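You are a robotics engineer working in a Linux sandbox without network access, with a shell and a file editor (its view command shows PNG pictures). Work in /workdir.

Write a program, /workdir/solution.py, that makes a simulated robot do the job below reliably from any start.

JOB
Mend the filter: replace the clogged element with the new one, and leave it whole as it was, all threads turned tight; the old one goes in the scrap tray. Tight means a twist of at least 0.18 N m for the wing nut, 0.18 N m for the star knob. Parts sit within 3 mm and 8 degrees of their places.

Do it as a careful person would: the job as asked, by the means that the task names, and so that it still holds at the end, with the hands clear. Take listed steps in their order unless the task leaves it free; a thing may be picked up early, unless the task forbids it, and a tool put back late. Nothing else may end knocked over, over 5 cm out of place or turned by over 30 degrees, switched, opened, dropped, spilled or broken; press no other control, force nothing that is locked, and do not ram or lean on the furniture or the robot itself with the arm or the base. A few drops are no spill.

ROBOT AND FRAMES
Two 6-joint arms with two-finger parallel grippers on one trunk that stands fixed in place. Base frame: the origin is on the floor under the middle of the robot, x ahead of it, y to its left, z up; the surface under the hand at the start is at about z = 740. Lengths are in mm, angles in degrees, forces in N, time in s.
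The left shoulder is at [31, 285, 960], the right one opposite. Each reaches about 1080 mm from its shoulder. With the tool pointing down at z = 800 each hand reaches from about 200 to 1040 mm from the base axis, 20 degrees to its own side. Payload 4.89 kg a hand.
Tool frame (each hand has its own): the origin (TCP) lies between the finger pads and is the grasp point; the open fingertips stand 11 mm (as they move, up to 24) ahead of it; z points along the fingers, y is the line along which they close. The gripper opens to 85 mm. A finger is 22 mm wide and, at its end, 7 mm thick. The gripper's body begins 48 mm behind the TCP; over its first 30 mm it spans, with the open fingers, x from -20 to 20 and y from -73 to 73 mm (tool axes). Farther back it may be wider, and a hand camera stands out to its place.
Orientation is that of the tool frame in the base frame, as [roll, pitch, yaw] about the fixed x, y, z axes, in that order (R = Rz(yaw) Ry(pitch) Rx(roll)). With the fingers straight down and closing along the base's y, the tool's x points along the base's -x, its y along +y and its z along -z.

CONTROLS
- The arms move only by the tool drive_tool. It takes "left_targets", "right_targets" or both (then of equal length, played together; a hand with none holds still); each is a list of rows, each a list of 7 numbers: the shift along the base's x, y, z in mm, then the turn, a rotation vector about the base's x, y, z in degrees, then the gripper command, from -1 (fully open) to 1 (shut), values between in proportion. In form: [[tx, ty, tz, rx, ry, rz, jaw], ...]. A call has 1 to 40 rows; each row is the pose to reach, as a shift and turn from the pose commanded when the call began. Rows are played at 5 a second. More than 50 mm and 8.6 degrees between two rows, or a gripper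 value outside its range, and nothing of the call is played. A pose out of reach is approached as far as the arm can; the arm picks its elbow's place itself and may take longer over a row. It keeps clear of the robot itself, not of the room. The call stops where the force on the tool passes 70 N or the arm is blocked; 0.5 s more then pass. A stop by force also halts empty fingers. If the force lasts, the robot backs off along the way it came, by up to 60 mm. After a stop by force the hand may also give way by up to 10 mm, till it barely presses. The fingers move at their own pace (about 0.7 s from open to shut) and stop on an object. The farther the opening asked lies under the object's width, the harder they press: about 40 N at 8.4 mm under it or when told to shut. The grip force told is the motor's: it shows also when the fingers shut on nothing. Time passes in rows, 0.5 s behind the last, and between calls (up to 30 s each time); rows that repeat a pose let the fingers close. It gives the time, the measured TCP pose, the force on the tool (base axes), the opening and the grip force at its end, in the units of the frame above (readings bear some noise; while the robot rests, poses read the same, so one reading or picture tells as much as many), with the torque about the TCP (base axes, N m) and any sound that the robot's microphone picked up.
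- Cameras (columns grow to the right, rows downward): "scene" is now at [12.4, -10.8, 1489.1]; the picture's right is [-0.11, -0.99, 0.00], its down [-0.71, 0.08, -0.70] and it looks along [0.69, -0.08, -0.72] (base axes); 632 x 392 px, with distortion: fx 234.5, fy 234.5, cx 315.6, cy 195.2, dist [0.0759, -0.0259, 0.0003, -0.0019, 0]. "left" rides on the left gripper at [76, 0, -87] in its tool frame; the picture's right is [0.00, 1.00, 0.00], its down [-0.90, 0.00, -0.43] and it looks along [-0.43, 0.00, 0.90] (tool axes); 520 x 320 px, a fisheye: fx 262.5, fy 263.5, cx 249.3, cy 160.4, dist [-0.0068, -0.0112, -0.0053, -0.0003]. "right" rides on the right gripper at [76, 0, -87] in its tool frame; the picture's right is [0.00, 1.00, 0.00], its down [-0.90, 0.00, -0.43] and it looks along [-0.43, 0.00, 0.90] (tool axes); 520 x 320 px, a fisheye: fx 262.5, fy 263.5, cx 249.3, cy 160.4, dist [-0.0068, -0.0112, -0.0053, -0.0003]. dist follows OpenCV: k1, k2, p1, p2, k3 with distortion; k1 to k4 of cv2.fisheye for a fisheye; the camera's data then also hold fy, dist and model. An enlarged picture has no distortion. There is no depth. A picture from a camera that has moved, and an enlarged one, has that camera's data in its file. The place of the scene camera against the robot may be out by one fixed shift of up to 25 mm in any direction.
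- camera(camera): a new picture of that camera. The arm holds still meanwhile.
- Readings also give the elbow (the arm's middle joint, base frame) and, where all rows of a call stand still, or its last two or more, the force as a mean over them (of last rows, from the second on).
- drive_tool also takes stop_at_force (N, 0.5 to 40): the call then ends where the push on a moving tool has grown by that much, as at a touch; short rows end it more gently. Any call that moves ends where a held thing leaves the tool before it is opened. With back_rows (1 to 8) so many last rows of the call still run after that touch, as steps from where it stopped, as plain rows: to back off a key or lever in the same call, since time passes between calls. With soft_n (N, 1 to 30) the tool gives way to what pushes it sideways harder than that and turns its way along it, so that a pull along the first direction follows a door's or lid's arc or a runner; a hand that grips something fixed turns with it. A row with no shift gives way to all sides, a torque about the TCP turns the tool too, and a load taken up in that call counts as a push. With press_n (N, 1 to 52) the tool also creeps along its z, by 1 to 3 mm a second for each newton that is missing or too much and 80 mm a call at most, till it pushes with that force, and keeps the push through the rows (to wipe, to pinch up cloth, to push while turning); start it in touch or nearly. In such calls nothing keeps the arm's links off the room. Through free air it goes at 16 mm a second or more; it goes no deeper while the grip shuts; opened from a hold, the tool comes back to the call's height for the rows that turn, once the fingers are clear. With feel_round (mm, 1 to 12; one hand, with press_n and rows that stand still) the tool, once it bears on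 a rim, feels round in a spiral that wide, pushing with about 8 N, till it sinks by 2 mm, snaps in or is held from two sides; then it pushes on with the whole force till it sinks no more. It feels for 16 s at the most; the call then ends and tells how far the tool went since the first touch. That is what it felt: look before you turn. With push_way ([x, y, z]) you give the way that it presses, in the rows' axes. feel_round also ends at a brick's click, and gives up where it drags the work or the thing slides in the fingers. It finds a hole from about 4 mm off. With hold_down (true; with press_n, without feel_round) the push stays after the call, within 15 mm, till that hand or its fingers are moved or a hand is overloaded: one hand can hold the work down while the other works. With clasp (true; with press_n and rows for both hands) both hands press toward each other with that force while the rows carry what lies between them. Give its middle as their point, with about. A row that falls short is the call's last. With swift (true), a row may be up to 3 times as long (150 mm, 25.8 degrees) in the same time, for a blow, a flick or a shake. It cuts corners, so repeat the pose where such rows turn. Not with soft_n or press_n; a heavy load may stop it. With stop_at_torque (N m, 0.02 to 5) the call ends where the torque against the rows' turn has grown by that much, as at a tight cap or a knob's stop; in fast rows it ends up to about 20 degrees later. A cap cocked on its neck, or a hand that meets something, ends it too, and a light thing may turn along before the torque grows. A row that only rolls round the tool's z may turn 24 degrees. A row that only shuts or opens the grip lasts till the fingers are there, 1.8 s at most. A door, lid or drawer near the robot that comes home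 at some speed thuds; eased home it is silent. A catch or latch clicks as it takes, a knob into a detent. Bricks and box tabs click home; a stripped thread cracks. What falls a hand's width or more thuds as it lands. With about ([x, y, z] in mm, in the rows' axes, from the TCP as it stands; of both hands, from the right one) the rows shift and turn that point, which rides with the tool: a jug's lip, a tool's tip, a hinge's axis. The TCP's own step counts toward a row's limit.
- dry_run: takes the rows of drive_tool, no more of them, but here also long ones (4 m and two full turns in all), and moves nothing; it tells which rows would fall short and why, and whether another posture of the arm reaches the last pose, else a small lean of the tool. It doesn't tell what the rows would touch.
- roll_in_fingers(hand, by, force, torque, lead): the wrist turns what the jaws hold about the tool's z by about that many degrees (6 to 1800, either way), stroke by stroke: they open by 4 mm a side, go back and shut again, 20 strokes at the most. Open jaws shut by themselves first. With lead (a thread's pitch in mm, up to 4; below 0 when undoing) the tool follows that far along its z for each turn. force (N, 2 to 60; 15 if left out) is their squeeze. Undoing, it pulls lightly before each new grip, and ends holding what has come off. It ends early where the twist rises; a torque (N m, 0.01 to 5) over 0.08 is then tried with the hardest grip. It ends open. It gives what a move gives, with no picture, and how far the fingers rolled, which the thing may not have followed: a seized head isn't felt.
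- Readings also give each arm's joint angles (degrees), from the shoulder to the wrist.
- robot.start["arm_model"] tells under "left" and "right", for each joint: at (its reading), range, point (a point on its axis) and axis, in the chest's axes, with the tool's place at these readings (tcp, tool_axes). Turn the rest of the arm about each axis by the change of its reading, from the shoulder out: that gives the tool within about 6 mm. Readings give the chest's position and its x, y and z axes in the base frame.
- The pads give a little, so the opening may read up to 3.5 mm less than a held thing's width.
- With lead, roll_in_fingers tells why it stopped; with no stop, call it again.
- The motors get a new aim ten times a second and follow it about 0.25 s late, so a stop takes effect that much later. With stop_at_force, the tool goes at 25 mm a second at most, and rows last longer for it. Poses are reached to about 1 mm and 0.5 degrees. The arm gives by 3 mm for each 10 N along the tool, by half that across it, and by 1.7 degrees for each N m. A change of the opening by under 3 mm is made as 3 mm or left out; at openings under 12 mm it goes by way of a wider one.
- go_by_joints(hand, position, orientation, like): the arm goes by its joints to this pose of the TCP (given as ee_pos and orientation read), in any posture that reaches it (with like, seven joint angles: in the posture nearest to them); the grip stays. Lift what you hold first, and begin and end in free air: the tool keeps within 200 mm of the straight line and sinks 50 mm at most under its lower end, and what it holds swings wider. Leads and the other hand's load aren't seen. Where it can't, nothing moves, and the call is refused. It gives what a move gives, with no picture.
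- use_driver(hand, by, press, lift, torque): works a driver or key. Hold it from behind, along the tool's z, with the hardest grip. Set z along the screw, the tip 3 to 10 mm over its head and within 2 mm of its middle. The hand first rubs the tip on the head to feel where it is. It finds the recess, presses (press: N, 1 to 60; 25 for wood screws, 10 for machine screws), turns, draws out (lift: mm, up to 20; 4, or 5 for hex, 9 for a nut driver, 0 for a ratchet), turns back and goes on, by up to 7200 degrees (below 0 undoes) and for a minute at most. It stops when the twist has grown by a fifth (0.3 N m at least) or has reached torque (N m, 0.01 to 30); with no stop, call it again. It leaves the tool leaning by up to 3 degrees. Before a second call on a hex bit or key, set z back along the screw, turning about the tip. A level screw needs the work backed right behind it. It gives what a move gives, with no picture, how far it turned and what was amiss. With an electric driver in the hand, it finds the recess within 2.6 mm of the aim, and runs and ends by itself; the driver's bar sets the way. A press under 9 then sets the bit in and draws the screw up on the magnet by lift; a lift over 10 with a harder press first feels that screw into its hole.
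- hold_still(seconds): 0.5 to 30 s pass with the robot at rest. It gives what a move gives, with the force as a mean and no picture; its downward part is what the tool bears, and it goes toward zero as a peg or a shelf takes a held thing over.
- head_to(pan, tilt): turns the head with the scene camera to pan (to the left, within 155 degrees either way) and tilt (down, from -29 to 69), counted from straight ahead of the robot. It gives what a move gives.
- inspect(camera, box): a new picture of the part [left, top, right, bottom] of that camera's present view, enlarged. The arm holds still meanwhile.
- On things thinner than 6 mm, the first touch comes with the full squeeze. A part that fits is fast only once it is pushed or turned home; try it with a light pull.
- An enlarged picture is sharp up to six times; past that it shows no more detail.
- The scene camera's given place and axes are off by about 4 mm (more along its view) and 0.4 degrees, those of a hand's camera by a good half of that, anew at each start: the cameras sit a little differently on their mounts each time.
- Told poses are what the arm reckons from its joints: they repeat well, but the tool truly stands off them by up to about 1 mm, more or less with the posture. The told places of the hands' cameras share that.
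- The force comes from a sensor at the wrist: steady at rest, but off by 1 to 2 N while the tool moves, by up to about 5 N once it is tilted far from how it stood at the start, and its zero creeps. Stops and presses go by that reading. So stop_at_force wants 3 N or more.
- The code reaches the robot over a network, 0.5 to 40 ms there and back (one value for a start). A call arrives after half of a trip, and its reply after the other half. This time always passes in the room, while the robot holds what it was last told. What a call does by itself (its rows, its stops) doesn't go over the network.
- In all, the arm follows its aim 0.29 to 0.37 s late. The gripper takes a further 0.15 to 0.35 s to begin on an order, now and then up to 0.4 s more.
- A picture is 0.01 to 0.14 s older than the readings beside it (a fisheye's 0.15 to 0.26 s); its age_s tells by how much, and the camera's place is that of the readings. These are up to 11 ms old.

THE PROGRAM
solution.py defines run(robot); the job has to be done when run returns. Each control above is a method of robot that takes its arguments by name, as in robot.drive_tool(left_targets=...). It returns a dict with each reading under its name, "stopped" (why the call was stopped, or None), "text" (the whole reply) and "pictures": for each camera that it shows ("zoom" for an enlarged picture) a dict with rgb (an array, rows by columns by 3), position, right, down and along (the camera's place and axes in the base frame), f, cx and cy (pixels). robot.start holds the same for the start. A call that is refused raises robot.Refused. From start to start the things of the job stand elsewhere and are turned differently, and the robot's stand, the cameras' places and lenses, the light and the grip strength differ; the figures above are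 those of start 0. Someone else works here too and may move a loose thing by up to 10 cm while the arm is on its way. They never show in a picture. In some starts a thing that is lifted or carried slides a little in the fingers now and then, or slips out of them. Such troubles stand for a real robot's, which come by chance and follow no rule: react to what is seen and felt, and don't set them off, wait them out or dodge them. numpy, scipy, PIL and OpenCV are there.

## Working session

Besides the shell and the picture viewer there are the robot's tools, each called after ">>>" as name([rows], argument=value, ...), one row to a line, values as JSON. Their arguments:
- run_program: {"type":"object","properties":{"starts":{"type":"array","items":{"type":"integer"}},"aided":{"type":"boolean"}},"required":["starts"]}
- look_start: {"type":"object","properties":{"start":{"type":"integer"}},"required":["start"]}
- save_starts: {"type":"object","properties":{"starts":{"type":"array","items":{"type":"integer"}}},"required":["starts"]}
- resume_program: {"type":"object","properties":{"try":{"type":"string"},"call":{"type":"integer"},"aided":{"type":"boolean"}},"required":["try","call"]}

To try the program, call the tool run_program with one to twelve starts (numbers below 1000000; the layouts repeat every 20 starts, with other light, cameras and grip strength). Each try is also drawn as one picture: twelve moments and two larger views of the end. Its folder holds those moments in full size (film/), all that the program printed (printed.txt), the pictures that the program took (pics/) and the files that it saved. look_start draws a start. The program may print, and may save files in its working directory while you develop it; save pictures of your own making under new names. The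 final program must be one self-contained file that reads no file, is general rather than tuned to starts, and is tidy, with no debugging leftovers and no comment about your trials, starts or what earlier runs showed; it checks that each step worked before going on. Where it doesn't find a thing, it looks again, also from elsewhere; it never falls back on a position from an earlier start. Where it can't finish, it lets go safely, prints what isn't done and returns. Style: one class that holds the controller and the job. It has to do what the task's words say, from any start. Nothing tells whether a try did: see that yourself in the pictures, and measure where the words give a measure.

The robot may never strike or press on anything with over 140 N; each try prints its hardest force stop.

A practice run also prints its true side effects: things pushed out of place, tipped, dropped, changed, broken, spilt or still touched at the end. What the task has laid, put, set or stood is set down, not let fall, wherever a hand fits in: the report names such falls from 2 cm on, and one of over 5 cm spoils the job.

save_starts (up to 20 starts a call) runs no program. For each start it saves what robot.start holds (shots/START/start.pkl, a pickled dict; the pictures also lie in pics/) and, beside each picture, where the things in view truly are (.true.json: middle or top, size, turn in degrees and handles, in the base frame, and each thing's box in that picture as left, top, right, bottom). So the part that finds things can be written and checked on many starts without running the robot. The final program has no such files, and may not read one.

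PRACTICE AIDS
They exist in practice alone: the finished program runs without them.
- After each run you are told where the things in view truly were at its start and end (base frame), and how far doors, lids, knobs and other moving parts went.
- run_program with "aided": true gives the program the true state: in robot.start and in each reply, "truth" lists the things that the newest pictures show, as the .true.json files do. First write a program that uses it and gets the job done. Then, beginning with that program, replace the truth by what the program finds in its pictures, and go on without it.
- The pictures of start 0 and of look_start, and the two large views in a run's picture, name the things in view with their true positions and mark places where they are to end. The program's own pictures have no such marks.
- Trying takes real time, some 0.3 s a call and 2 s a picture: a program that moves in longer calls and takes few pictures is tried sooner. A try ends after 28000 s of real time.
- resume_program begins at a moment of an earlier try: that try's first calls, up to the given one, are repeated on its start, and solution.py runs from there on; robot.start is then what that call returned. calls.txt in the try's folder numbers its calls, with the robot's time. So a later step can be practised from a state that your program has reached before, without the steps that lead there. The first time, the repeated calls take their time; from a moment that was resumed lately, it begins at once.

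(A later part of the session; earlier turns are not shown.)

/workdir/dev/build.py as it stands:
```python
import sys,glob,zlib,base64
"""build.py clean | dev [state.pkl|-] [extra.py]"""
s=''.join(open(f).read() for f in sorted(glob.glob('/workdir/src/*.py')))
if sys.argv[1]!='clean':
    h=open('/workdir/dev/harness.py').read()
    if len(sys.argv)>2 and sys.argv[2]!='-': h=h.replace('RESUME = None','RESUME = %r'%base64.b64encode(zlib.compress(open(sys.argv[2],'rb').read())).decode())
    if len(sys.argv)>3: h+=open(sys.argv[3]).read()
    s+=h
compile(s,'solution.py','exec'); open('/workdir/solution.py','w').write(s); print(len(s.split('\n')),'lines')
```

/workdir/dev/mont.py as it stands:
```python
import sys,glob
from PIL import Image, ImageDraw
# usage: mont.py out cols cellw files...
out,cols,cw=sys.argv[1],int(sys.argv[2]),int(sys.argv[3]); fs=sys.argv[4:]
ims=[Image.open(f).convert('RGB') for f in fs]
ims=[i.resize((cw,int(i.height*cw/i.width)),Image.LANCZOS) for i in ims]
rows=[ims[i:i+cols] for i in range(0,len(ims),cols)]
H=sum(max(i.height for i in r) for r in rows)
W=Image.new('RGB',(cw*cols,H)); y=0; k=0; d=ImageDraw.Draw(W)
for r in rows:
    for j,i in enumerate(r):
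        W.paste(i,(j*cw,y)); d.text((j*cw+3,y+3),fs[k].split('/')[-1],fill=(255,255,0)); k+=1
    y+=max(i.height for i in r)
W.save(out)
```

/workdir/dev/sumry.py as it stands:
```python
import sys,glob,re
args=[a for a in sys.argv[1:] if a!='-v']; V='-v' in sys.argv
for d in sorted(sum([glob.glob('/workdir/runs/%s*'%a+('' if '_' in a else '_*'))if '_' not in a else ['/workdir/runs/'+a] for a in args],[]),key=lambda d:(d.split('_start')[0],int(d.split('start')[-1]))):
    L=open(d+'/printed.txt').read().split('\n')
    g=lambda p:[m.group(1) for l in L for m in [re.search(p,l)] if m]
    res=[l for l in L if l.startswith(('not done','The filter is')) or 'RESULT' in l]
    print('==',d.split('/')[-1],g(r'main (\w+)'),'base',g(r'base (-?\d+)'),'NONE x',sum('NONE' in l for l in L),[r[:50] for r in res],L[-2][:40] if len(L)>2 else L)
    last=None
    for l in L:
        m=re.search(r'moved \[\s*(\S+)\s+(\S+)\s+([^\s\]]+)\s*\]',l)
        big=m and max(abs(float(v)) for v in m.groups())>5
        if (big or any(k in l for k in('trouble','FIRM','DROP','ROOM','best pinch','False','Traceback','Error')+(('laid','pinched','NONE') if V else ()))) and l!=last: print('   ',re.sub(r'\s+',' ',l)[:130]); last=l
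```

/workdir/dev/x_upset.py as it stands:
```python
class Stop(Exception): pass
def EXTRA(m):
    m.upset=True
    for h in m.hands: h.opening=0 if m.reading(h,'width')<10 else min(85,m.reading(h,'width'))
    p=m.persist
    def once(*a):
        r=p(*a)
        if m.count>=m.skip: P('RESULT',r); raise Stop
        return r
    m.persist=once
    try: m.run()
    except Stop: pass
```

```bash
cd /workdir; python3 dev/sumry.py 037 -v; python3 dev/build.py dev runs/028_start16/state_172.pkl dev/x_upset.py
```

```text
== 037_start7 [] base [] NONE x 368 ['[877 2934] RESULT False'] [877 2934] END
    [188 500] match r star knob [0.21, 0.35] NONE [701.1 155.58 739.6 ] 
    [189 500] match r star knob [0.2, 0.32] NONE [789.1 159.58 739.6 ] 
    [192 500] match r hood [0.28, 0.32] NONE [713.1 163.58 739.6 ] 
    [193 500] match l hood [0.2, 0.29] NONE [433.1 -44.42 739.6 ] 
    [194 500] match l hood [0.32, 0.33] NONE [625.1 -20.42 739.6 ] 
    [201 530] match r retaining plate [0.16, 0.18] NONE [509.1 3.58 739.6 ] 
    [202 530] match r retaining plate [0.14, 0.37] NONE [ 649.1 -728.42 739.6 ] 
    [203 530] match r retaining plate [0.14, 0.34] NONE [ 597.1 -112.42 739.6 ] 
    [204 530] match l retaining plate [0.12, 0.2] NONE [ 597.1 -284.42 739.6 ] 
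    [205 530] match l retaining plate [0.1, 0.17] NONE [ 569.1 -316.42 739.6 ] 
    [206 530] match l retaining plate [0.25, 0.26] NONE [513.1 3.58 739.6 ] 
    [209 562] match r retaining plate [0.04, 0.09] NONE [ 569.1 -320.42 739.6 ] 
    [210 562] match r retaining plate [0.03, 0.05] NONE [ 497.1 -364.42 739.6 ] 
    [211 562] match r retaining plate [0.04, 0.04] NONE [ 373.1 -308.42 739.6 ] 
    [214 575] match r retaining plate [0.07, 0.07] NONE [ 577.1 -320.42 739.6 ] 
    [215 575] match r retaining plate [0.25, 0.25] NONE [517.1 7.58 739.6 ] 
    [216 575] match r retaining plate [0.05, 0.08] NONE [489.1 275.58 739.6 ] 
    [219 589] match r retaining plate [0.06, 0.13] NONE [ 569.1 -312.42 739.6 ] 
    [220 589] match r retaining plate [0.07, 0.24] NONE [317.1 451.58 739.6 ] 
    [221 589] match r retaining plate [0.09, 0.14] NONE [301.1 403.58 739.6 ] 
    [224 602] match r retaining plate [0.05, 0.09] NONE [ 569.1 -332.42 739.6 ] 
    [225 602] match r retaining plate [0.09, 0.1] NONE [ 597.1 -296.42 739.6 ] 
    [226 602] match r retaining plate [0.06, 0.09] NONE [321.1 111.58 739.6 ] 
    [229 616] match r retaining plate [0.16, 0.29] NONE [665.1 275.58 739.6 ] 
    [230 616] match r retaining plate [0.1, 0.15] NONE [637.1 227.58 739.6 ] 
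    [234 616] match r retaining plate [0.24, 0.48] NONE [745.1 135.58 739.6 ] 
    [238 643] match l retaining plate [0.06, 0.09] NONE [745.8 129.99 739.6 ] 
    trouble: the retaining plate is not where it was
    [242 643] match l hood [0.31, 0.34] NONE [673.1 -36.42 739.6 ] 
    [245 643] match l retaining plate [0.06, 0.13] NONE [737.1 131.58 739.6 ] 
    [246 643] match l retaining plate [0.19, 0.25] NONE [721.1 -76.42 739.6 ] 
    [247 643] match l retaining plate [0.09, 0.14] NONE [ 569.1 -184.42 739.6 ] 
    [248 643] match r retaining plate [0.13, 0.31] NONE [733.1 123.58 739.6 ] 
    [249 643] match r retaining plate [0.09, 0.13] NONE [717.1 11.58 739.6 ] 
    [250 643] match r retaining plate [0.27, 0.27] NONE [517.1 7.58 739.6 ] 
    [253 690] match l retaining plate [0.07, 0.13] NONE [725.1 131.58 739.6 ] 
    [254 690] match l retaining plate [0.06, 0.11] NONE [769.1 127.58 739.6 ] 
    [255 690] match l retaining plate [0.08, 0.16] NONE [665.1 211.58 739.6 ] 
    [258 704] match l retaining plate [0.13, 0.14] NONE [741.1 123.58 739.6 ] 
    [259 704] match l retaining plate [0.23, 0.33] NONE [721.1 -76.42 739.6 ] 
    [260 704] match l retaining plate [0.25, 0.41] NONE [621.1 -72.42 739.6 ] 
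    [264 724] match r retaining plate [0.09, 0.12] NONE [725.1 127.58 739.6 ] 
    [265 724] match r retaining plate [0.08, 0.12] NONE [773.1 131.58 739.6 ] 
    [266 724] match r retaining plate [0.03, 0.05] NONE [689.1 71.58 739.6 ] 
    [269 738] match r retaining plate [0.1, 0.22] NONE [741.1 139.58 739.6 ] 
    [270 738] match r retaining plate [0.21, 0.25] NONE [721.1 -76.42 739.6 ] 
    [271 738] match r retaining plate [0.05, 0.16] NONE [533.1 447.58 739.6 ] 
    [275 756] match l retaining plate [0.1, 0.26] NONE [669.1 131.58 739.6 ] 
    [276 756] match l retaining plate [0.22, 0.33] NONE [513.1 3.58 739.6 ] 
    [277 756] match l retaining plate [0.21, 0.33] NONE [705.1 -64.42 739.6 ] 
    [281 776] match r retaining plate [0.09, 0.21] NONE [729.1 127.58 739.6 ] 
    [282 776] match r retaining plate [0.16, 0.19] NONE [509.1 3.58 739.6 ] 
    [288 805] match l retaining plate [0.14, 0.2] NONE [688.7 246.19 739.6 ] 
    trouble: the retaining plate is not where it was
    [294 805] match l retaining plate [0.12, 0.23] NONE [737.1 135.58 739.6 ] 
    [295 805] match l retaining plate [0.08, 0.12] NONE [749.1 327.58 739.6 ] 
    [296 805] match l retaining plate [0.05, 0.06] NONE [605.1 319.58 739.6 ] 
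    [297 805] match r retaining plate [0.19, 0.33] NONE [737.1 127.58 739.6 ] 
    [298 805] match r retaining plate [0.11, 0.18] NONE [629.1 263.58 739.6 ] 
    [299 805] match r retaining plate [0.05, 0.08] NONE [565.1 215.58 739.6 ] 
    [302 861] match l retaining plate [0.1, 0.12] NONE [737.1 127.58 739.6 ] 
    [303 861] match l retaining plate [0.05, 0.05] NONE [597.1 323.58 739.6 ] 
    [304 861] match l retaining plate [0.04, 0.04] NONE [601.1 191.58 739.6 ] 
    [307 878] match l retaining plate [0.08, 0.11] NONE [737.1 327.58 739.6 ] 
    [308 878] match l retaining plate [0.27, 0.23] NONE [721.1 -76.42 739.6 ] 
    [309 878] match l retaining plate [0.13, 0.2] NONE [ 993.1 -116.42 739.6 ] 
    [312 892] match l retaining plate [0.05, 0.07] NONE [613.1 327.58 739.6 ] 
    [313 892] match l retaining plate [0.26, 0.34] NONE [513.1 3.58 739.6 ] 
    [314 892] match l retaining plate [0.22, 0.34] NONE [713.1 -68.42 739.6 ] 
    [317 908] match l retaining plate [0.06, 0.05] NONE [605.1 307.58 739.6 ] 
    [318 908] match l retaining plate [0.18, 0.22] NONE [513.1 -0.42 739.6 ] 
    [319 908] match l retaining plate [0.21, 0.28] NONE [617.1 -76.42 739.6 ] 
    [323 931] match r retaining plate [0.06, 0.12] NONE [717.1 131.58 739.6 ] 
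    [324 931] match r retaining plate [0.07, 0.06] NONE [609.1 295.58 739.6 ] 
    [325 931] match r retaining plate [0.05, 0.09] NONE [629.1 359.58 739.6 ] 
    [329 952] match l retaining plate [0.12, 0.31] NONE [973.1 -20.42 739.6 ] 
    [330 952] match l retaining plate [0.14, 0.3] NONE [1013.1 -28.42 739.6 ] 
    [331 952] match l retaining plate [0.03, 0.13] NONE [629.1 79.58 739.6 ] 
    [339 984] match l retaining plate [0.08, 0.22] NONE [692.03 261.69 739.6 ] 
    trouble: the retaining plate is not where it was
    [345 984] match l retaining plate [0.07, 0.09] NONE [673.1 391.58 739.6 ] 
    [346 984] match l retaining plate [0.06, 0.07] NONE [605.1 319.58 739.6 ] 
    [347 984] match l retaining plate [0.04, 0.06] NONE [617.1 375.58 739.6 ] 
    [348 984] match r retaining plate [0.14, 0.31] NONE [641.1 263.58 739.6 ] 
    [349 984] match r retaining plate [0.26, 0.28] NONE [517.1 -0.42 739.6 ] 
    [350 984] match r retaining plate [0.2, 0.23] NONE [ 733.1 -316.42 739.6 ] 
    [353 1047] match l retaining plate [0.06, 0.07] NONE [673.1 391.58 739.6 ] 
    [354 1047] match l retaining plate [0.05, 0.06] NONE [597.1 323.58 739.6 ] 
    [355 1047] match l retaining plate [0.04, 0.07] NONE [601.1 283.58 739.6 ] 
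    [358 1064] match l retaining plate [0.29, 0.31] NONE [721.1 -84.42 739.6 ] 
    [359 1064] match l retaining plate [0.15, 0.3] NONE [1017.1 -152.42 739.6 ] 
    [360 1064] match l retaining plate [0.07, 0.29] NONE [945.1 -12.42 739.6 ] 
    [363 1083] match l retaining plate [0.04, 0.08] NONE [577.1 307.58 739.6 ] 
    [364 1083] match l retaining plate [0.05, 0.08] NONE [677.1 363.58 739.6 ] 
    [365 1083] match l retaining plate [0.05, 0.06] NONE [605.1 311.58 739.6 ] 
    [368 1102] match l retaining plate [0.19, 0.32] NONE [681.1 243.58 739.6 ] 
    [369 1102] match l retaining plate [0.05, 0.07] NONE [581.1 319.58 739.6 ] 
    [370 1102] match l retaining plate [0.04, 0.07] NONE [601.1 283.58 739.6 ] 
    [374 1126] match r retaining plate [0.14, 0.16] NONE [673.1 251.58 739.6 ] 
    [375 1126] match r retaining plate [0.05, 0.07] NONE [613.1 295.58 739.6 ] 
    [376 1126] match r retaining plate [0.22, 0.25] NONE [613.1 -68.42 739.6 ] 
    [380 1151] match l retaining plate [0.17, 0.28] NONE [737.1 115.58 739.6 ] 
    [381 1151] match l retaining plate [0.07, 0.27] NONE [657.1 107.58 739.6 ] 
    [382 1151] match l retaining plate [0.15, 0.3] NONE [1017.1 -28.42 739.6 ] 
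    [385 1167] match l retaining plate [0.05, 0.1] NONE [597.1 323.58 739.6 ] 
    [386 1167] match l retaining plate [0.06, 0.07] NONE [305.1 99.58 739.6 ] 
    [387 1167] match l retaining plate [0.13, 0.16] NONE [761.1 -36.42 739.6 ] 
    [391 1188] match r retaining plate [0.23, 0.47] NONE [689.1 291.58 739.6 ] 
    [393 1188] match r clogged element [0.22, 0.33] NONE [413.1 -72.42 739.6 ] 
    [395 1188] match l clogged element [0.22, 0.46] NONE [633.1 -56.42 739.6 ] 
    [397 1188] match r retaining plate [0.21, 0.46] NONE [689.1 291.58 739.6 ] 
    [398 1188] match r retaining plate [0.26, 0.41] NONE [697.1 179.58 739.6 ] 
    [399 1188] match r retaining plate [0.1, 0.19] NONE [681.1 111.58 739.6 ] 
    [400 1188] match l retaining plate [0.14, 0.35] NONE [737.1 123.58 739.6 ] 
    [401 1188] match l retaining plate [0.19, 0.36] NONE [677.1 207.58 739.6 ] 
    [402 1188] match l retaining plate [0.25, 0.26] NONE [509.1 3.58 739.6 ] 
    [406 1241] match l retaining plate [0.04, 0.06] NONE [609.1 299.58 739.6 ] 
    [407 1241] match l retaining plate [0.26, 0.23] NONE [ 737.1 -308.42 739.6 ] 
    [408 1241] match l retaining plate [0.07, 0.11] NONE [ 481.1 -252.42 739.6 ] 
    [411 1258] match l retaining plate [0.05, 0.06] NONE [605.1 283.58 739.6 ] 
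    [412 1258] match l retaining plate [0.25, 0.31] NONE [513.1 3.58 739.6 ] 
    [413 1258] match l retaining plate [0.21, 0.35] NONE [717.1 -76.42 739.6 ] 
    [417 1280] match r retaining plate [0.18, 0.35] NONE [681.1 251.58 739.6 ] 
    [418 1280] match r retaining plate [0.1, 0.12] NONE [725.1 127.58 739.6 ] 
    [419 1280] match r retaining plate [0.05, 0.06] NONE [609.1 303.58 739.6 ] 
    [422 1298] match r retaining plate [0.09, 0.16] NONE [725.1 135.58 739.6 ] 
    [423 1298] match r retaining plate [0.06, 0.1] NONE [613.1 291.58 739.6 ] 
    [424 1298] match r retaining plate [0.23, 0.22] NONE [ 733.1 -316.42 739.6 ] 
    [428 1321] match l retaining plate [0.12, 0.32] NONE [961.1 -20.42 739.6 ] 
    [429 1321] match l retaining plate [0.07, 0.12] NONE [637.1 39.58 739.6 ] 
    [430 1321] match l retaining plate [0.06, 0.19] NONE [833.1 19.58 739.6 ] 
    [433 1339] match l retaining plate [0.22, 0.38] NONE [517.1 11.58 739.6 ] 
    [434 1339] match l retaining plate [0.22, 0.33] NONE [701.1 -68.42 739.6 ] 
    [435 1339] match l retaining plate [0.05, 0.09] NONE [309.1 39.58 739.6 ] 
    [439 1364] match r retaining plate [0.22, 0.32] NONE [ 377.1 -144.42 739.6 ] 
    [440 1364] match r retaining plate [0.08, 0.1] NONE [301.1 395.58 739.6 ] 
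    [441 1364] match r retaining plate [0.06, 0.0] NONE [713.1 3.58 739.6 ] 
    [444 1381] match r retaining plate [0.06, 0.26] NONE [349.1 467.58 739.6 ] 
    [445 1381] match r retaining plate [0.09, 0.12] NONE [333.1 431.58 739.6 ] 
    [446 1381] match r retaining plate [0.09, 0.14] NONE [309.1 399.58 739.6 ] 
    trouble: the retaining plate is not to be seen
    [451 1381] match r retaining plate [0.05, 0.27] NONE [349.1 467.58 739.6 ] 
    [452 1381] match r retaining plate [0.08, 0.12] NONE [333.1 431.58 739.6 ] 
    [453 1381] match r retaining plate [0.09, 0.14] NONE [309.1 399.58 739.6 ] 
    [454 1381] match l retaining plate [0.15, 0.33] NONE [737.1 123.58 739.6 ] 
    [455 1381] match l retaining plate [0.16, 0.34] NONE [673.1 243.58 739.6 ] 
    [456 1381] match l retaining plate [0.21, 0.38] NONE [673.1 207.58 739.6 ] 
    [460 1463] match l retaining plate [0.05, 0.06] NONE [609.1 299.58 739.6 ] 
    [461 1463] match l retaining plate [0.03, 0.04] NONE [597.1 195.58 739.6 ] 
    [462 1463] match l retaining plate [0.27, 0.22] NONE [ 737.1 -308.42 739.6 ] 
    [465 1481] match l retaining plate [0.26, 0.31] NONE [513.1 3.58 739.6 ] 
    [466 1481] match l retaining plate [0.2, 0.33] NONE [717.1 -76.42 739.6 ] 
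    [467 1481] match l retaining plate [0.36, 0.39] NONE [469.1 -76.42 739.6 ] 
    [471 1505] match r retaining plate [0.1, 0.13] NONE [721.1 127.58 739.6 ] 
    [472 1505] match r retaining plate [0.15, 0.22] NONE [513.1 -0.42 739.6 ] 
    [473 1505] match r retaining plate [0.21, 0.34] NONE [617.1 -80.42 739.6 ] 
    [476 1525] match r retaining plate [0.14, 0.15] NONE [725.1 135.58 739.6 ] 
    [477 1525] match r retaining plate [0.09, 0.18] NONE [669.1 251.58 739.6 ] 
    [478 1525] match r retaining plate [0.05, 0.09] NONE [613.1 291.58 739.6 ] 
    [482 1549] match l retaining plate [0.12, 0.33] NONE [961.1 -20.42 739.6 ] 
    [483 1549] match l retaining plate [0.04, 0.14] NONE [649.1 39.58 739.6 ] 
    [484 1549] match l retaining plate [0.09, 0.15] NONE [841.1 27.58 739.6 ] 
    [487 1568] match l retaining plate [0.0, 0.39] NONE [677.1 235.58 739.6 ] 
    [488 1568] match l retaining plate [0.22, 0.28] NONE [517.1 11.58 739.6 ] 
    [489 1568] match l retaining plate [0.19, 0.3] NONE [701.1 -64.42 739.6 ] 
    [493 1591] match r retaining plate [0.21, 0.3] NONE [ 377.1 -144.42 739.6 ] 
    [494 1591] match r retaining plate [0.09, 0.1] NONE [301.1 395.58 739.6 ] 
    [495 1591] match r retaining plate [0.0, 0.0] NONE [709.1 7.58 739.6 ] 
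    [498 1608] match r retaining plate [0.06, 0.1] NONE [617.1 307.58 739.6 ] 
    [499 1608] match r retaining plate [0.07, 0.28] NONE [349.1 471.58 739.6 ] 
    [500 1608] match r retaining plate [0.09, 0.14] NONE [309.1 399.58 739.6 ] 
    [501 1608] match r clogged element [0.05, 0.13] NONE [301.1 367.58 739.6 ] 
    [504 1608] match r retaining plate [0.07, 0.09] NONE [617.1 307.58 739.6 ] 
    [505 1608] match r retaining plate [0.07, 0.24] NONE [349.1 471.58 739.6 ] 
    [506 1608] match r retaining plate [0.09, 0.15] NONE [309.1 399.58 739.6 ] 
    [507 1608] match l retaining plate [0.15, 0.32] NONE [737.1 123.58 739.6 ] 
    [508 1608] match l retaining plate [0.2, 0.38] NONE [673.1 211.58 739.6 ] 
    [509 1608] match l retaining plate [0.25, 0.25] NONE [513.1 3.58 739.6 ] 
    [513 1669] match l retaining plate [0.11, 0.12] NONE [737.1 143.58 739.6 ] 
    [514 1669] match l retaining plate [0.05, 0.06] NONE [609.1 299.58 739.6 ] 
    [515 1669] match l retaining plate [0.04, 0.04] NONE [597.1 195.58 739.6 ] 
    [518 1688] match l retaining plate [0.12, 0.19] NONE [725.1 331.58 739.6 ] 
    [519 1688] match l retaining plate [0.06, 0.05] NONE [605.1 283.58 739.6 ] 
    [520 1688] match l retaining plate [0.25, 0.34] NONE [513.1 3.58 739.6 ] 
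    [524 1713] match r retaining plate [0.17, 0.39] NONE [681.1 215.58 739.6 ] 
    [525 1713] match r retaining plate [0.1, 0.16] NONE [725.1 127.58 739.6 ] 
    [526 1713] match r retaining plate [0.17, 0.23] NONE [513.1 -0.42 739.6 ] 
    [529 1734] match r retaining plate [0.09, 0.15] NONE [725.1 135.58 739.6 ] 
    [530 1734] match r retaining plate [0.06, 0.1] NONE [613.1 291.58 739.6 ] 
    [531 1734] match r retaining plate [0.23, 0.19] NONE [ 737.1 -312.42 739.6 ] 
    [535 1758] match l retaining plate [0.11, 0.33] NONE [969.1 -24.42 739.6 ] 
    [536 1758] match l retaining plate [0.06, 0.13] NONE [633.1 39.58 739.6 ] 
    [537 1758] match l retaining plate [0.08, 0.15] NONE [833.1 23.58 739.6 ] 
    [540 1777] match l retaining plate [0.05, 0.08] NONE [601.1 287.58 739.6 ] 
    [541 1777] match l retaining plate [0.23, 0.25] NONE [517.1 11.58 739.6 ] 
    [542 1777] match l retaining plate [0.2, 0.35] NONE [701.1 -64.42 739.6 ] 
    [546 1801] match r retaining plate [0.24, 0.31] NONE [ 377.1 -144.42 739.6 ] 
    [547 1801] match r retaining plate [0.09, 0.11] NONE [301.1 399.58 739.6 ] 
    [548 1801] match r retaining plate [0.0, 0.0] NONE [713.1 7.58 739.6 ] 
    [551 1816] match r retaining plate [0.07, 0.11] NONE [613.1 307.58 739.6 ] 
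    [552 1816] match r retaining plate [0.05, 0.28] NONE [353.1 471.58 739.6 ] 
    [553 1816] match r retaining plate [0.09, 0.15] NONE [309.1 399.58 739.6 ] 
    trouble: the retaining plate is not to be seen
    [558 1816] match r retaining plate [0.06, 0.11] NONE [613.1 307.58 739.6 ] 
    [559 1816] match r retaining plate [0.06, 0.26] NONE [353.1 471.58 739.6 ] 
    [560 1816] match r retaining plate [0.09, 0.13] NONE [309.1 399.58 739.6 ] 
    [561 1816] match l retaining plate [0.15, 0.31] NONE [737.1 123.58 739.6 ] 
    [562 1816] match l retaining plate [0.2, 0.4] NONE [673.1 211.58 739.6 ] 
    [563 1816] match l retaining plate [0.24, 0.26] NONE [513.1 3.58 739.6 ] 
    [567 1883] match l retaining plate [0.12, 0.12] NONE [737.1 139.58 739.6 ] 
    [568 1883] match l retaining plate [0.04, 0.04] NONE [605.1 187.58 739.6 ] 
    [569 1883] match l retaining plate [0.28, 0.2] NONE [ 737.1 -308.42 739.6 ] 
    [572 1900] match l retaining plate [0.25, 0.34] NONE [513.1 3.58 739.6 ] 
    [573 1900] match l retaining plate [0.21, 0.26] NONE [717.1 -76.42 739.6 ] 
    [574 1900] match l retaining plate [0.35, 0.36] NONE [473.1 -76.42 739.6 ] 
    [578 1922] match r retaining plate [0.1, 0.15] NONE [737.1 127.58 739.6 ] 
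    [579 1922] match r retaining plate [0.04, 0.07] NONE [605.1 299.58 739.6 ] 
    [580 1922] match r retaining plate [0.18, 0.22] NONE [513.1 -0.42 739.6 ] 
    [583 1939] match r retaining plate [0.09, 0.15] NONE [725.1 135.58 739.6 ] 
    [584 1939] match r retaining plate [0.08, 0.13] NONE [757.1 135.58 739.6 ] 
    [585 1939] match r retaining plate [0.06, 0.09] NONE [613.1 291.58 739.6 ] 
    [589 1960] match l retaining plate [0.12, 0.33] NONE [965.1 -20.42 739.6 ] 
    [590 1960] match l retaining plate [0.05, 0.14] NONE [633.1 43.58 739.6 ] 
    [591 1960] match l retaining plate [0.06, 0.22] NONE [833.1 23.58 739.6 ] 
    [596 1976] match r clogged element [0.17, 0.22] NONE [745.1 471.58 739.6 ] 
    [600 1994] match l retaining plate [0.17, 0.19] NONE [714.22 209.06 739.6 ] 
    trouble: the retaining plate is not where it was
    [606 1994] match l retaining plate [0.1, 0.12] NONE [737.1 127.58 739.6 ] 
    [607 1994] match l retaining plate [0.19, 0.26] NONE [721.1 -80.42 739.6 ] 
    [608 1994] match l retaining plate [0.25, 0.37] NONE [621.1 -72.42 739.6 ] 
    [609 1994] match r retaining plate [0.24, 0.34] NONE [737.1 135.58 739.6 ] 
    [610 1994] match r retaining plate [0.16, 0.32] NONE [637.1 211.58 739.6 ] 
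    [611 1994] match r retaining plate [0.1, 0.26] NONE [633.1 247.58 739.6 ] 
    [614 2048] match l retaining plate [0.11, 0.14] NONE [737.1 139.58 739.6 ] 
    [615 2048] match l retaining plate [0.19, 0.28] NONE [721.1 -76.42 739.6 ] 
    [616 2048] match l retaining plate [0.04, 0.08] NONE [ 501.1 -256.42 739.6 ] 
    [619 2064] match l retaining plate [0.21, 0.34] NONE [717.1 -76.42 739.6 ] 
    [620 2064] match l retaining plate [0.23, 0.31] NONE [513.1 3.58 739.6 ] 
    [621 2064] match l retaining plate [0.25, 0.26] NONE [497.1 -64.42 739.6 ] 
    [625 2087] match r retaining plate [0.1, 0.13] NONE [725.1 127.58 739.6 ] 
    [626 2087] match r retaining plate [0.18, 0.21] NONE [513.1 -0.42 739.6 ] 
    [627 2087] match r retaining plate [0.22, 0.28] NONE [ 737.1 -312.42 739.6 ] 
    [630 2104] match r retaining plate [0.08, 0.16] NONE [721.1 131.58 739.6 ] 
    [631 2104] match r retaining plate [0.08, 0.21] NONE [665.1 199.58 739.6 ] 
    [632 2104] match r retaining plate [0.22, 0.21] NONE [ 737.1 -316.42 739.6 ] 
    [636 2125] match l retaining plate [0.2, 0.35] NONE [701.1 -68.42 739.6 ] 
    [637 2125] match l retaining plate [0.06, 0.11] NONE [317.1 39.58 739.6 ] 
    [638 2125] match l retaining plate [0.1, 0.13] NONE [773.1 -40.42 739.6 ] 
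    [643 2147] match r clogged element [0.19, 0.35] NONE [417.1 -76.42 739.6 ] 
    [649 2172] match l retaining plate [0.15, 0.19] NONE [691.22 255.57 739.6 ] 
    trouble: the retaining plate is not where it was
    [655 2172] match l retaining plate [0.12, 0.2] NONE [733.1 135.58 739.6 ] 
    [656 2172] match l retaining plate [0.06, 0.06] NONE [605.1 319.58 739.6 ] 
    [657 2172] match l retaining plate [0.19, 0.27] NONE [713.1 -80.42 739.6 ] 
    [658 2172] match r retaining plate [0.15, 0.32] NONE [641.1 259.58 739.6 ] 
    [659 2172] match r retaining plate [0.25, 0.27] NONE [517.1 7.58 739.6 ] 
    [660 2172] match r retaining plate [0.27, 0.27] NONE [809.1 471.58 739.6 ] 
    [663 2228] match l retaining plate [0.13, 0.18] NONE [753.1 323.58 739.6 ] 
    [664 2228] match l retaining plate [0.12, 0.16] NONE [665.1 215.58 739.6 ] 
    [665 2228] match l retaining plate [0.06, 0.06] NONE [597.1 323.58 739.6 ] 
    [668 2246] match l retaining plate [0.09, 0.14] NONE [737.1 323.58 739.6 ] 
    [669 2246] match l retaining plate [0.27, 0.35] NONE [721.1 -76.42 739.6 ] 
    [670 2246] match l retaining plate [0.14, 0.23] NONE [ 993.1 -120.42 739.6 ] 
    [673 2262] match l retaining plate [0.04, 0.07] NONE [613.1 327.58 739.6 ] 
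    [674 2262] match l retaining plate [0.05, 0.07] NONE [581.1 319.58 739.6 ] 
    [675 2262] match l retaining plate [0.05, 0.07] NONE [605.1 283.58 739.6 ] 
    [678 2278] match l retaining plate [0.12, 0.21] NONE [721.1 135.58 739.6 ] 
    [679 2278] match l retaining plate [0.07, 0.21] NONE [641.1 259.58 739.6 ] 
    [680 2278] match l retaining plate [0.04, 0.05] NONE [589.1 315.58 739.6 ] 
    [684 2299] match r retaining plate [0.07, 0.13] NONE [717.1 131.58 739.6 ] 
    [685 2299] match r retaining plate [0.06, 0.05] NONE [605.1 319.58 739.6 ] 
    [686 2299] match r retaining plate [0.23, 0.21] NONE [ 741.1 -316.42 739.6 ] 
    [690 2319] match l retaining plate [0.19, 0.25] NONE [709.1 315.58 739.6 ] 
    [691 2319] match l retaining plate [0.03, 0.07] NONE [637.1 95.58 739.6 ] 
    [692 2319] match l retaining plate [0.14, 0.31] NONE [1021.1 -28.42 739.6 ] 
    [695 2334] match l retaining plate [0.27, 0.4] NONE [677.1 235.58 739.6 ] 
    [696 2334] match l retaining plate [0.04, 0.08] NONE [593.1 323.58 739.6 ] 
    [697 2334] match l retaining plate [0.12, 0.33] NONE [669.1 -28.42 739.6 ] 
    [702 2356] match r retaining plate [0.06, 0.11] NONE [589.1 319.58 739.6 ] 
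    [703 2356] match r retaining plate [0.21, 0.42] NONE [509.1 -0.42 739.6 ] 
    [706 2370] match r retaining plate [0.05, 0.09] NONE [605.1 279.58 739.6 ] 
    [707 2370] match r retaining plate [0.1, 0.14] NONE [645.1 315.58 739.6 ] 
    [708 2370] match r retaining plate [0.09, 0.12] NONE [309.1 431.58 739.6 ] 
    [709 2370] match r clogged element [0.14, 0.14] NONE [301.1 419.58 739.6 ] 
    [712 2370] match r retaining plate [0.05, 0.09] NONE [605.1 279.58 739.6 ] 
    [713 2370] match r retaining plate [0.1, 0.16] NONE [645.1 315.58 739.6 ] 
    [714 2370] match r retaining plate [0.08, 0.13] NONE [309.1 431.58 739.6 ] 
    [715 2370] match l retaining plate [0.2, 0.31] NONE [673.1 211.58 739.6 ] 
    [716 2370] match l retaining plate [0.16, 0.38] NONE [673.1 243.58 739.6 ] 
    [717 2370] match l retaining plate [0.05, 0.07] NONE [597.1 311.58 739.6 ] 
    [721 2415] match l retaining plate [0.05, 0.06] NONE [585.1 323.58 739.6 ] 
    [722 2415] match l retaining plate [0.04, 0.05] NONE [601.1 191.58 739.6 ] 
    [723 2415] match l retaining plate [0.21, 0.33] NONE [721.1 -76.42 739.6 ] 
    [726 2430] match l retaining plate [0.09, 0.14] NONE [737.1 135.58 739.6 ] 
    [727 2430] match l retaining plate [0.28, 0.38] NONE [717.1 -80.42 739.6 ] 
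    [728 2430] match l retaining plate [0.14, 0.21] NONE [ 989.1 -116.42 739.6 ] 
    [731 2445] match l retaining plate [0.05, 0.07] NONE [613.1 327.58 739.6 ] 
    [732 2445] match l retaining plate [0.04, 0.07] NONE [577.1 307.58 739.6 ] 
    [733 2445] match l retaining plate [0.05, 0.06] NONE [605.1 283.58 739.6 ] 
    [736 2458] match l retaining plate [0.05, 0.06] NONE [597.1 323.58 739.6 ] 
    [737 2458] match l retaining plate [0.05, 0.05] NONE [605.1 283.58 739.6 ] 
    [738 2458] match l retaining plate [0.17, 0.22] NONE [513.1 -0.42 739.6 ] 
    [742 2476] match r retaining plate [0.06, 0.06] NONE [605.1 319.58 739.6 ] 
    [743 2476] match r retaining plate [0.03, 0.06] NONE [ 461.1 -384.42 739.6 ] 
    [744 2476] match r retaining plate [0.16, 0.25] NONE [721.1 -76.42 739.6 ] 
    [748 2494] match l retaining plate [0.2, 0.23] NONE [713.1 315.58 739.6 ] 
    [749 2494] match l retaining plate [0.04, 0.1] NONE [641.1 87.58 739.6 ] 
    [750 2494] match l retaining plate [0.15, 0.31] NONE [1021.1 -28.42 739.6 ] 
    [753 2507] match l retaining plate [0.19, 0.41] NONE [677.1 219.58 739.6 ] 
    [754 2507] match l retaining plate [0.05, 0.09] NONE [593.1 327.58 739.6 ] 
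    [755 2507] match l retaining plate [0.06, 0.09] NONE [605.1 291.58 739.6 ] 
    [762 2539] match l retaining plate [0.13, 0.2] NONE [691.92 255.28 739.6 ] 
    trouble: the retaining plate is not where it was
    [768 2539] match l retaining plate [0.12, 0.21] NONE [737.1 135.58 739.6 ] 
    [769 2539] match l retaining plate [0.06, 0.1] NONE [749.1 327.58 739.6 ] 
    [770 2539] match l retaining plate [0.05, 0.07] NONE [605.1 319.58 739.6 ] 
    [771 2539] match r retaining plate [0.11, 0.33] NONE [637.1 259.58 739.6 ] 
    [772 2539] match r retaining plate [0.26, 0.27] NONE [517.1 3.58 739.6 ] 
    [773 2539] match r retaining plate [0.25, 0.36] NONE [809.1 471.58 739.6 ] 
    [776 2585] match l retaining plate [0.05, 0.06] NONE [585.1 323.58 739.6 ] 
    [777 2585] match l retaining plate [0.21, 0.35] NONE [717.1 -76.42 739.6 ] 
    [778 2585] match l retaining plate [0.11, 0.34] NONE [ 481.1 -200.42 739.6 ] 
    [781 2601] match l retaining plate [0.26, 0.4] NONE [721.1 -76.42 739.6 ] 
    [782 2601] match l retaining plate [0.11, 0.23] NONE [ 985.1 -112.42 739.6 ] 
    [783 2601] match l retaining plate [0.15, 0.29] NONE [1017.1 -140.42 739.6 ] 
    [786 2616] match l retaining plate [0.05, 0.06] NONE [613.1 327.58 739.6 ] 
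    [787 2616] match l retaining plate [0.05, 0.08] NONE [577.1 307.58 739.6 ] 
    [788 2616] match l retaining plate [0.04, 0.06] NONE [605.1 283.58 739.6 ] 
    [791 2632] match l retaining plate [0.1, 0.22] NONE [721.1 135.58 739.6 ] 
    [792 2632] match l retaining plate [0.19, 0.38] NONE [681.1 219.58 739.6 ] 
    [793 2632] match l retaining plate [0.04, 0.05] NONE [589.1 315.58 739.6 ] 
    [797 2656] match r retaining plate [0.07, 0.07] NONE [609.1 315.58 739.6 ] 
    [798 2656] match r retaining plate [0.05, 0.07] NONE [581.1 287.58 739.6 ] 
    [799 2656] match r retaining plate [0.04, 0.06] NONE [ 461.1 -388.42 739.6 ] 
    [803 2678] match l retaining plate [0.2, 0.25] NONE [741.1 315.58 739.6 ] 
    [804 2678] match l retaining plate [0.07, 0.28] NONE [657.1 107.58 739.6 ] 
    [805 2678] match l retaining plate [0.1, 0.32] NONE [961.1 23.58 739.6 ] 
    [808 2694] match l retaining plate [0.04, 0.1] NONE [601.1 327.58 739.6 ] 
    [809 2694] match l retaining plate [0.13, 0.36] NONE [673.1 -28.42 739.6 ] 
    [810 2694] match l retaining plate [0.06, 0.07] NONE [309.1 87.58 739.6 ] 
    [815 2716] match r retaining plate [0.05, 0.06] NONE [585.1 315.58 739.6 ] 
    [816 2716] match r retaining plate [0.2, 0.43] NONE [509.1 -0.42 739.6 ] 
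    [819 2732] match r retaining plate [0.05, 0.09] NONE [605.1 287.58 739.6 ] 
    [820 2732] match r retaining plate [0.08, 0.21] NONE [317.1 439.58 739.6 ] 
    [821 2732] match r retaining plate [0.14, 0.19] NONE [517.1 7.58 739.6 ] 
    [822 2732] match r clogged element [0.15, 0.15] NONE [301.1 415.58 739.6 ] 
    [824 2732] match l clogged element [0.3, 0.46] NONE [433.1 -68.42 739.6 ] 
    [825 2732] match l clogged element [0.21, 0.42] NONE [633.1 -56.42 739.6 ] 
    [827 2732] match r retaining plate [0.05, 0.09] NONE [605.1 287.58 739.6 ] 
    [828 2732] match r retaining plate [0.08, 0.2] NONE [317.1 439.58 739.6 ] 
    [829 2732] match r retaining plate [0.14, 0.2] NONE [517.1 7.58 739.6 ] 
    [830 2732] match l retaining plate [0.16, 0.38] NONE [673.1 243.58 739.6 ] 
    [831 2732] match l retaining plate [0.21, 0.37] NONE [673.1 211.58 739.6 ] 
    [832 2732] match l retaining plate [0.05, 0.08] NONE [597.1 311.58 739.6 ] 
    [836 2791] match l retaining plate [0.05, 0.05] NONE [585.1 323.58 739.6 ] 
    [837 2791] match l retaining plate [0.2, 0.24] NONE [721.1 -80.42 739.6 ] 
    [838 2791] match l retaining plate [0.22, 0.39] NONE [613.1 -64.42 739.6 ] 
    [841 2808] match l retaining plate [0.28, 0.4] NONE [721.1 -76.42 739.6 ] 
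    [842 2808] match l retaining plate [0.15, 0.29] NONE [1017.1 -152.42 739.6 ] 
    [843 2808] match l retaining plate [0.13, 0.22] NONE [ 985.1 -112.42 739.6 ] 
    [846 2824] match l retaining plate [0.05, 0.07] NONE [613.1 327.58 739.6 ] 
    [847 2824] match l retaining plate [0.05, 0.08] NONE [577.1 307.58 739.6 ] 
    [848 2824] match l retaining plate [0.25, 0.38] NONE [513.1 7.58 739.6 ] 
    [851 2841] match l retaining plate [0.12, 0.2] NONE [721.1 135.58 739.6 ] 
    [852 2841] match l retaining plate [0.05, 0.06] NONE [613.1 327.58 739.6 ] 
    [853 2841] match l retaining plate [0.04, 0.06] NONE [609.1 271.58 739.6 ] 
    [857 2863] match r retaining plate [0.06, 0.17] NONE [665.1 251.58 739.6 ] 
    [858 2863] match r retaining plate [0.06, 0.07] NONE [601.1 319.58 739.6 ] 
    [859 2863] match r retaining plate [0.05, 0.09] NONE [629.1 359.58 739.6 ] 
    [863 2882] match l retaining plate [0.1, 0.29] NONE [661.1 103.58 739.6 ] 
    [864 2882] match l retaining plate [0.14, 0.33] NONE [1021.1 -28.42 739.6 ] 
    [865 2882] match l retaining plate [0.11, 0.32] NONE [961.1 23.58 739.6 ] 
    [868 2900] match l retaining plate [0.05, 0.09] NONE [601.1 323.58 739.6 ] 
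    [869 2900] match l retaining plate [0.06, 0.07] NONE [313.1 87.58 739.6 ] 
    [870 2900] match l retaining plate [0.1, 0.19] NONE [761.1 -36.42 739.6 ] 
    [877 2934] match l retaining plate [0.14, 0.22] NONE [692.24 255.43 739.6 ] 
    trouble: the retaining plate is not where it was
    [877 2934] RESULT False
1406 lines
```

>>> resume_program(try="028_start16", call=219, aided=true)

```text
start 16: the program ran to its end; ended at 737 s after 43 calls; force stops 2, the hardest at 460 N; side effects: pressed on filter bench with the arm or base; picture: runs/038_start16/film.png
truly, at the start (base frame, mm): new element middle [749.0, -325.0, 772.0], turned -105.0 degrees; filter hood middle [620.0, 20.0, 843.0], turned -90.0 degrees; star knob middle [620.0, 20.0, 919.0], turned -90.0 degrees; scrap top [700.0, 380.0, 744.0], turned -90.0 degrees
truly, at the end (base frame, mm): new element middle [749.0, -325.0, 772.0], turned -105.0 degrees; retaining plate middle [621.0, 20.0, 849.0], turned -50.0 degrees; filter hood middle [755.0, -194.0, 803.0], turned -79.0 degrees; wing nut middle [652.0, -60.0, 748.0], turned -17.0 degrees; star knob middle [442.0, 133.0, 753.0], turned -119.0 degrees; clogged element middle [620.0, 20.0, 812.0], turned -62.0 degrees; scrap top [700.0, 380.0, 744.0], turned -90.0 degrees; leaflet middle [914.0, -298.0, 873.0], turned -93.0 degrees
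tch l new element [0.71, 0.35] [ 749.3  -324.91  740.5 ] -0 t0 err [0.3  0.09 0.5 ] tilt 0
[182 621]    NOTE ['heard: thud']
[183 621]   match r wing nut [0.16] NONE [619.6   20.25 860.5 ] 
[184 621]   match r wing nut [0.2] NONE [619.6   20.25 860.5 ] 
trouble: the wing nut is not where it was
[186 621]   match r star knob [0.17, 0.37] NONE [647.6  304.25 740.5 ] 
[187 621]   match r star knob [0.16, 0.29] NONE [739.6  304.25 740.5 ] 
[189 621]   match l star knob [0.66, 0.52] [442.55 131.   740.5 ] 58 t0 err [0.55 0.   0.5 ] tilt 0 dyaw 0
[190 621]   match r hood [0.78, 0.36] [ 718.8  -150.74  740.5 ] -0 t0 err [-0.2   1.26  0.5 ] tilt 0
[191 621]   match r new element [0.73, 0.36] [ 748.7 -322.6  740.5] -0 t0 err [-0.3  2.4  0.5] tilt 0
[192 621]   match l wing nut [0.32, 0.62] [469.94 150.01 748.64] 10 t85 err [-0.37 -0.55  1.48] tilt 90 dyaw 77
[194 673]   match r wing nut [0.2, 0.51] [470.08 151.6  748.5 ] 26 t91 err [-0.12  0.68  0.39] tilt 90 dyaw -87
[194 673]   best pinch wing nut tilt 91 at [-158.73  127.43    0.  ] ('right', array([457.2 , 146.11, 765.5 ,  23.07,  -0.  ]))
[197 696]   pinched z 765.6 yaw 23 F [-0.1  0.8  0.4] Tz 0.02 w 38.9 g 29.8
[202 716]   laid wing nut tilt 28 low 0.0 [ 555.19 -133.53  764.4   137.11   62.  ] z 764.4 yaw 137 F [2.4 0.8 2.4] Tz -0.27 w 15.6 g 29.8
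[207 722]   match l wing nut [0.71, 0.56] [ 549.68 -127.73  740.5 ] 153 t0 err [ 0.68 -0.73  0.5 ] tilt 0 dyaw 1
[208 734]    STOP stopped in row 4 (right hand): the force on the tool passed its limit at 460 N (the readings are from after the stop); the commanded pose is now the m
trouble: stopped in row 4 (right hand): the force on the tool passed its limit at 460 N (the readings are from after the stop); the commanded pose is now the measured one
[209 735]    STOP stopped in row 2 (right hand): the force on the tool passed its limit at 98 N (the readings are from after the stop); the commanded pose is now the me
trouble: stopped in row 2 (right hand): the force on the tool passed its limit at 98 N (the readings are from after the stop); the commanded pose is now the measured one
trouble: row 1 steps farther than a row can; nothing moved
trouble: row 1 steps farther than a row can; nothing moved
trouble: row 1 steps farther than a row can; nothing moved
trouble: row 1 steps farther than a row can; nothing moved
trouble: row 1 steps farther than a row can; nothing moved
trouble: row 1 steps farther than a row can; nothing moved
[215 735] RESULT False
[215 735] END
```

```bash
cd /workdir; python3 dev/sumry.py 038 -v
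```

```text
== 038_start16 [] base [] NONE x 6 ['[215 735] RESULT False'] [215 735] END
    [177 596] match l hood [0.26, 0.31] NONE [683.6 -63.75 740.5 ] 
    [179 596] match r new element [0.21, 0.43] NONE [659.6 220.25 740.5 ] 
    [183 621] match r wing nut [0.16] NONE [619.6 20.25 860.5 ] 
    [184 621] match r wing nut [0.2] NONE [619.6 20.25 860.5 ] 
    trouble: the wing nut is not where it was
    [186 621] match r star knob [0.17, 0.37] NONE [647.6 304.25 740.5 ] 
    [187 621] match r star knob [0.16, 0.29] NONE [739.6 304.25 740.5 ] 
    [194 673] best pinch wing nut tilt 91 at [-158.73 127.43 0. ] ('right', array([457.2 , 146.11, 765.5 , 23.07, -0. ]))
    [197 696] pinched z 765.6 yaw 23 F [-0.1 0.8 0.4] Tz 0.02 w 38.9 g 29.8
    [202 716] laid wing nut tilt 28 low 0.0 [ 555.19 -133.53 764.4 137.11 62. ] z 764.4 yaw 137 F [2.4 0.8 2.4] Tz -0.27 w 15.6 g 29.8
    trouble: stopped in row 4 (right hand): the force on the tool passed its limit at 460 N (the readings are from after the stop); th
    trouble: stopped in row 2 (right hand): the force on the tool passed its limit at 98 N (the readings are from after the stop); the
    trouble: row 1 steps farther than a row can; nothing moved
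    [215 735] RESULT False
```

```bash
cd /workdir; head -24 runs/037_start7/printed.txt | tail -15 | cut -c1-150; ls runs/038_start16/film; tail -14 runs/038_start16/calls.txt | tr '\n' ';'; python3 dev/mont.py /tmp/m.png 3 500 $(ls runs/038_start16/film/*.png | tail -6)
```

```text
[188 500]   match r star knob [0.21, 0.35] NONE [701.1  155.58 739.6 ] 
[189 500]   match r star knob [0.2, 0.32] NONE [789.1  159.58 739.6 ] 
[191 500]   match l star knob [0.71, 0.72] [512.98   1.82 739.72] -1 t1 err [-2.86  2.89 -0.28] tilt 0 dyaw -0
[192 500]   match r hood [0.28, 0.32] NONE [713.1  163.58 739.6 ] 
[193 500]   match l hood [0.2, 0.29] NONE [433.1  -44.42 739.6 ] 
[194 500]   match l hood [0.32, 0.33] NONE [625.1  -20.42 739.6 ] 
[198 530]   match r hood [0.72, 0.73] [ 439.91 -129.12  740.16] 1 t1 err [-0.86  1.07  0.16] tilt 0
[200 530]   match l wing nut [0.62, 0.62] [ 733.45 -312.66  739.6 ] 141 t0 err [-4.55  5.34 -0.4 ] tilt 0 dyaw -0
[201 530]   match r retaining plate [0.16, 0.18] NONE [509.1    3.58 739.6 ] 
[202 530]   match r retaining plate [0.14, 0.37] NONE [ 649.1  -728.42  739.6 ] 
[203 530]   match r retaining plate [0.14, 0.34] NONE [ 597.1  -112.42  739.6 ] 
[204 530]   match l retaining plate [0.12, 0.2] NONE [ 597.1  -284.42  739.6 ] 
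[205 530]   match l retaining plate [0.1, 0.17] NONE [ 569.1  -316.42  739.6 ] 
[206 530]   match l retaining plate [0.25, 0.26] NONE [513.1    3.58 739.6 ] 
[209 562]   match r retaining plate [0.04, 0.09] NONE [ 569.1  -320.42  739.6 ] 
00_592s.png
01_592s.png
02_624s.png
03_624s.png
04_658s.png
05_658s.png
06_694s.png
07_694s.png
08_734s.png
09_734s.png
10_737s.png
11_737s.png
243 693.9 s drive_tool;244 696.1 s drive_tool;245 699.2 s drive_tool;246 702.5 s drive_tool;247 705.4 s drive_tool;248 711.1 s drive_tool;249 715.8 s drive_tool;250 718.2 s drive_tool;251 721.5 s drive_tool;252 721.5 s camera;253 721.7 s camera;254 721.8 s inspect;255 734.2 s drive_tool;256 735.4 s drive_tool;
```

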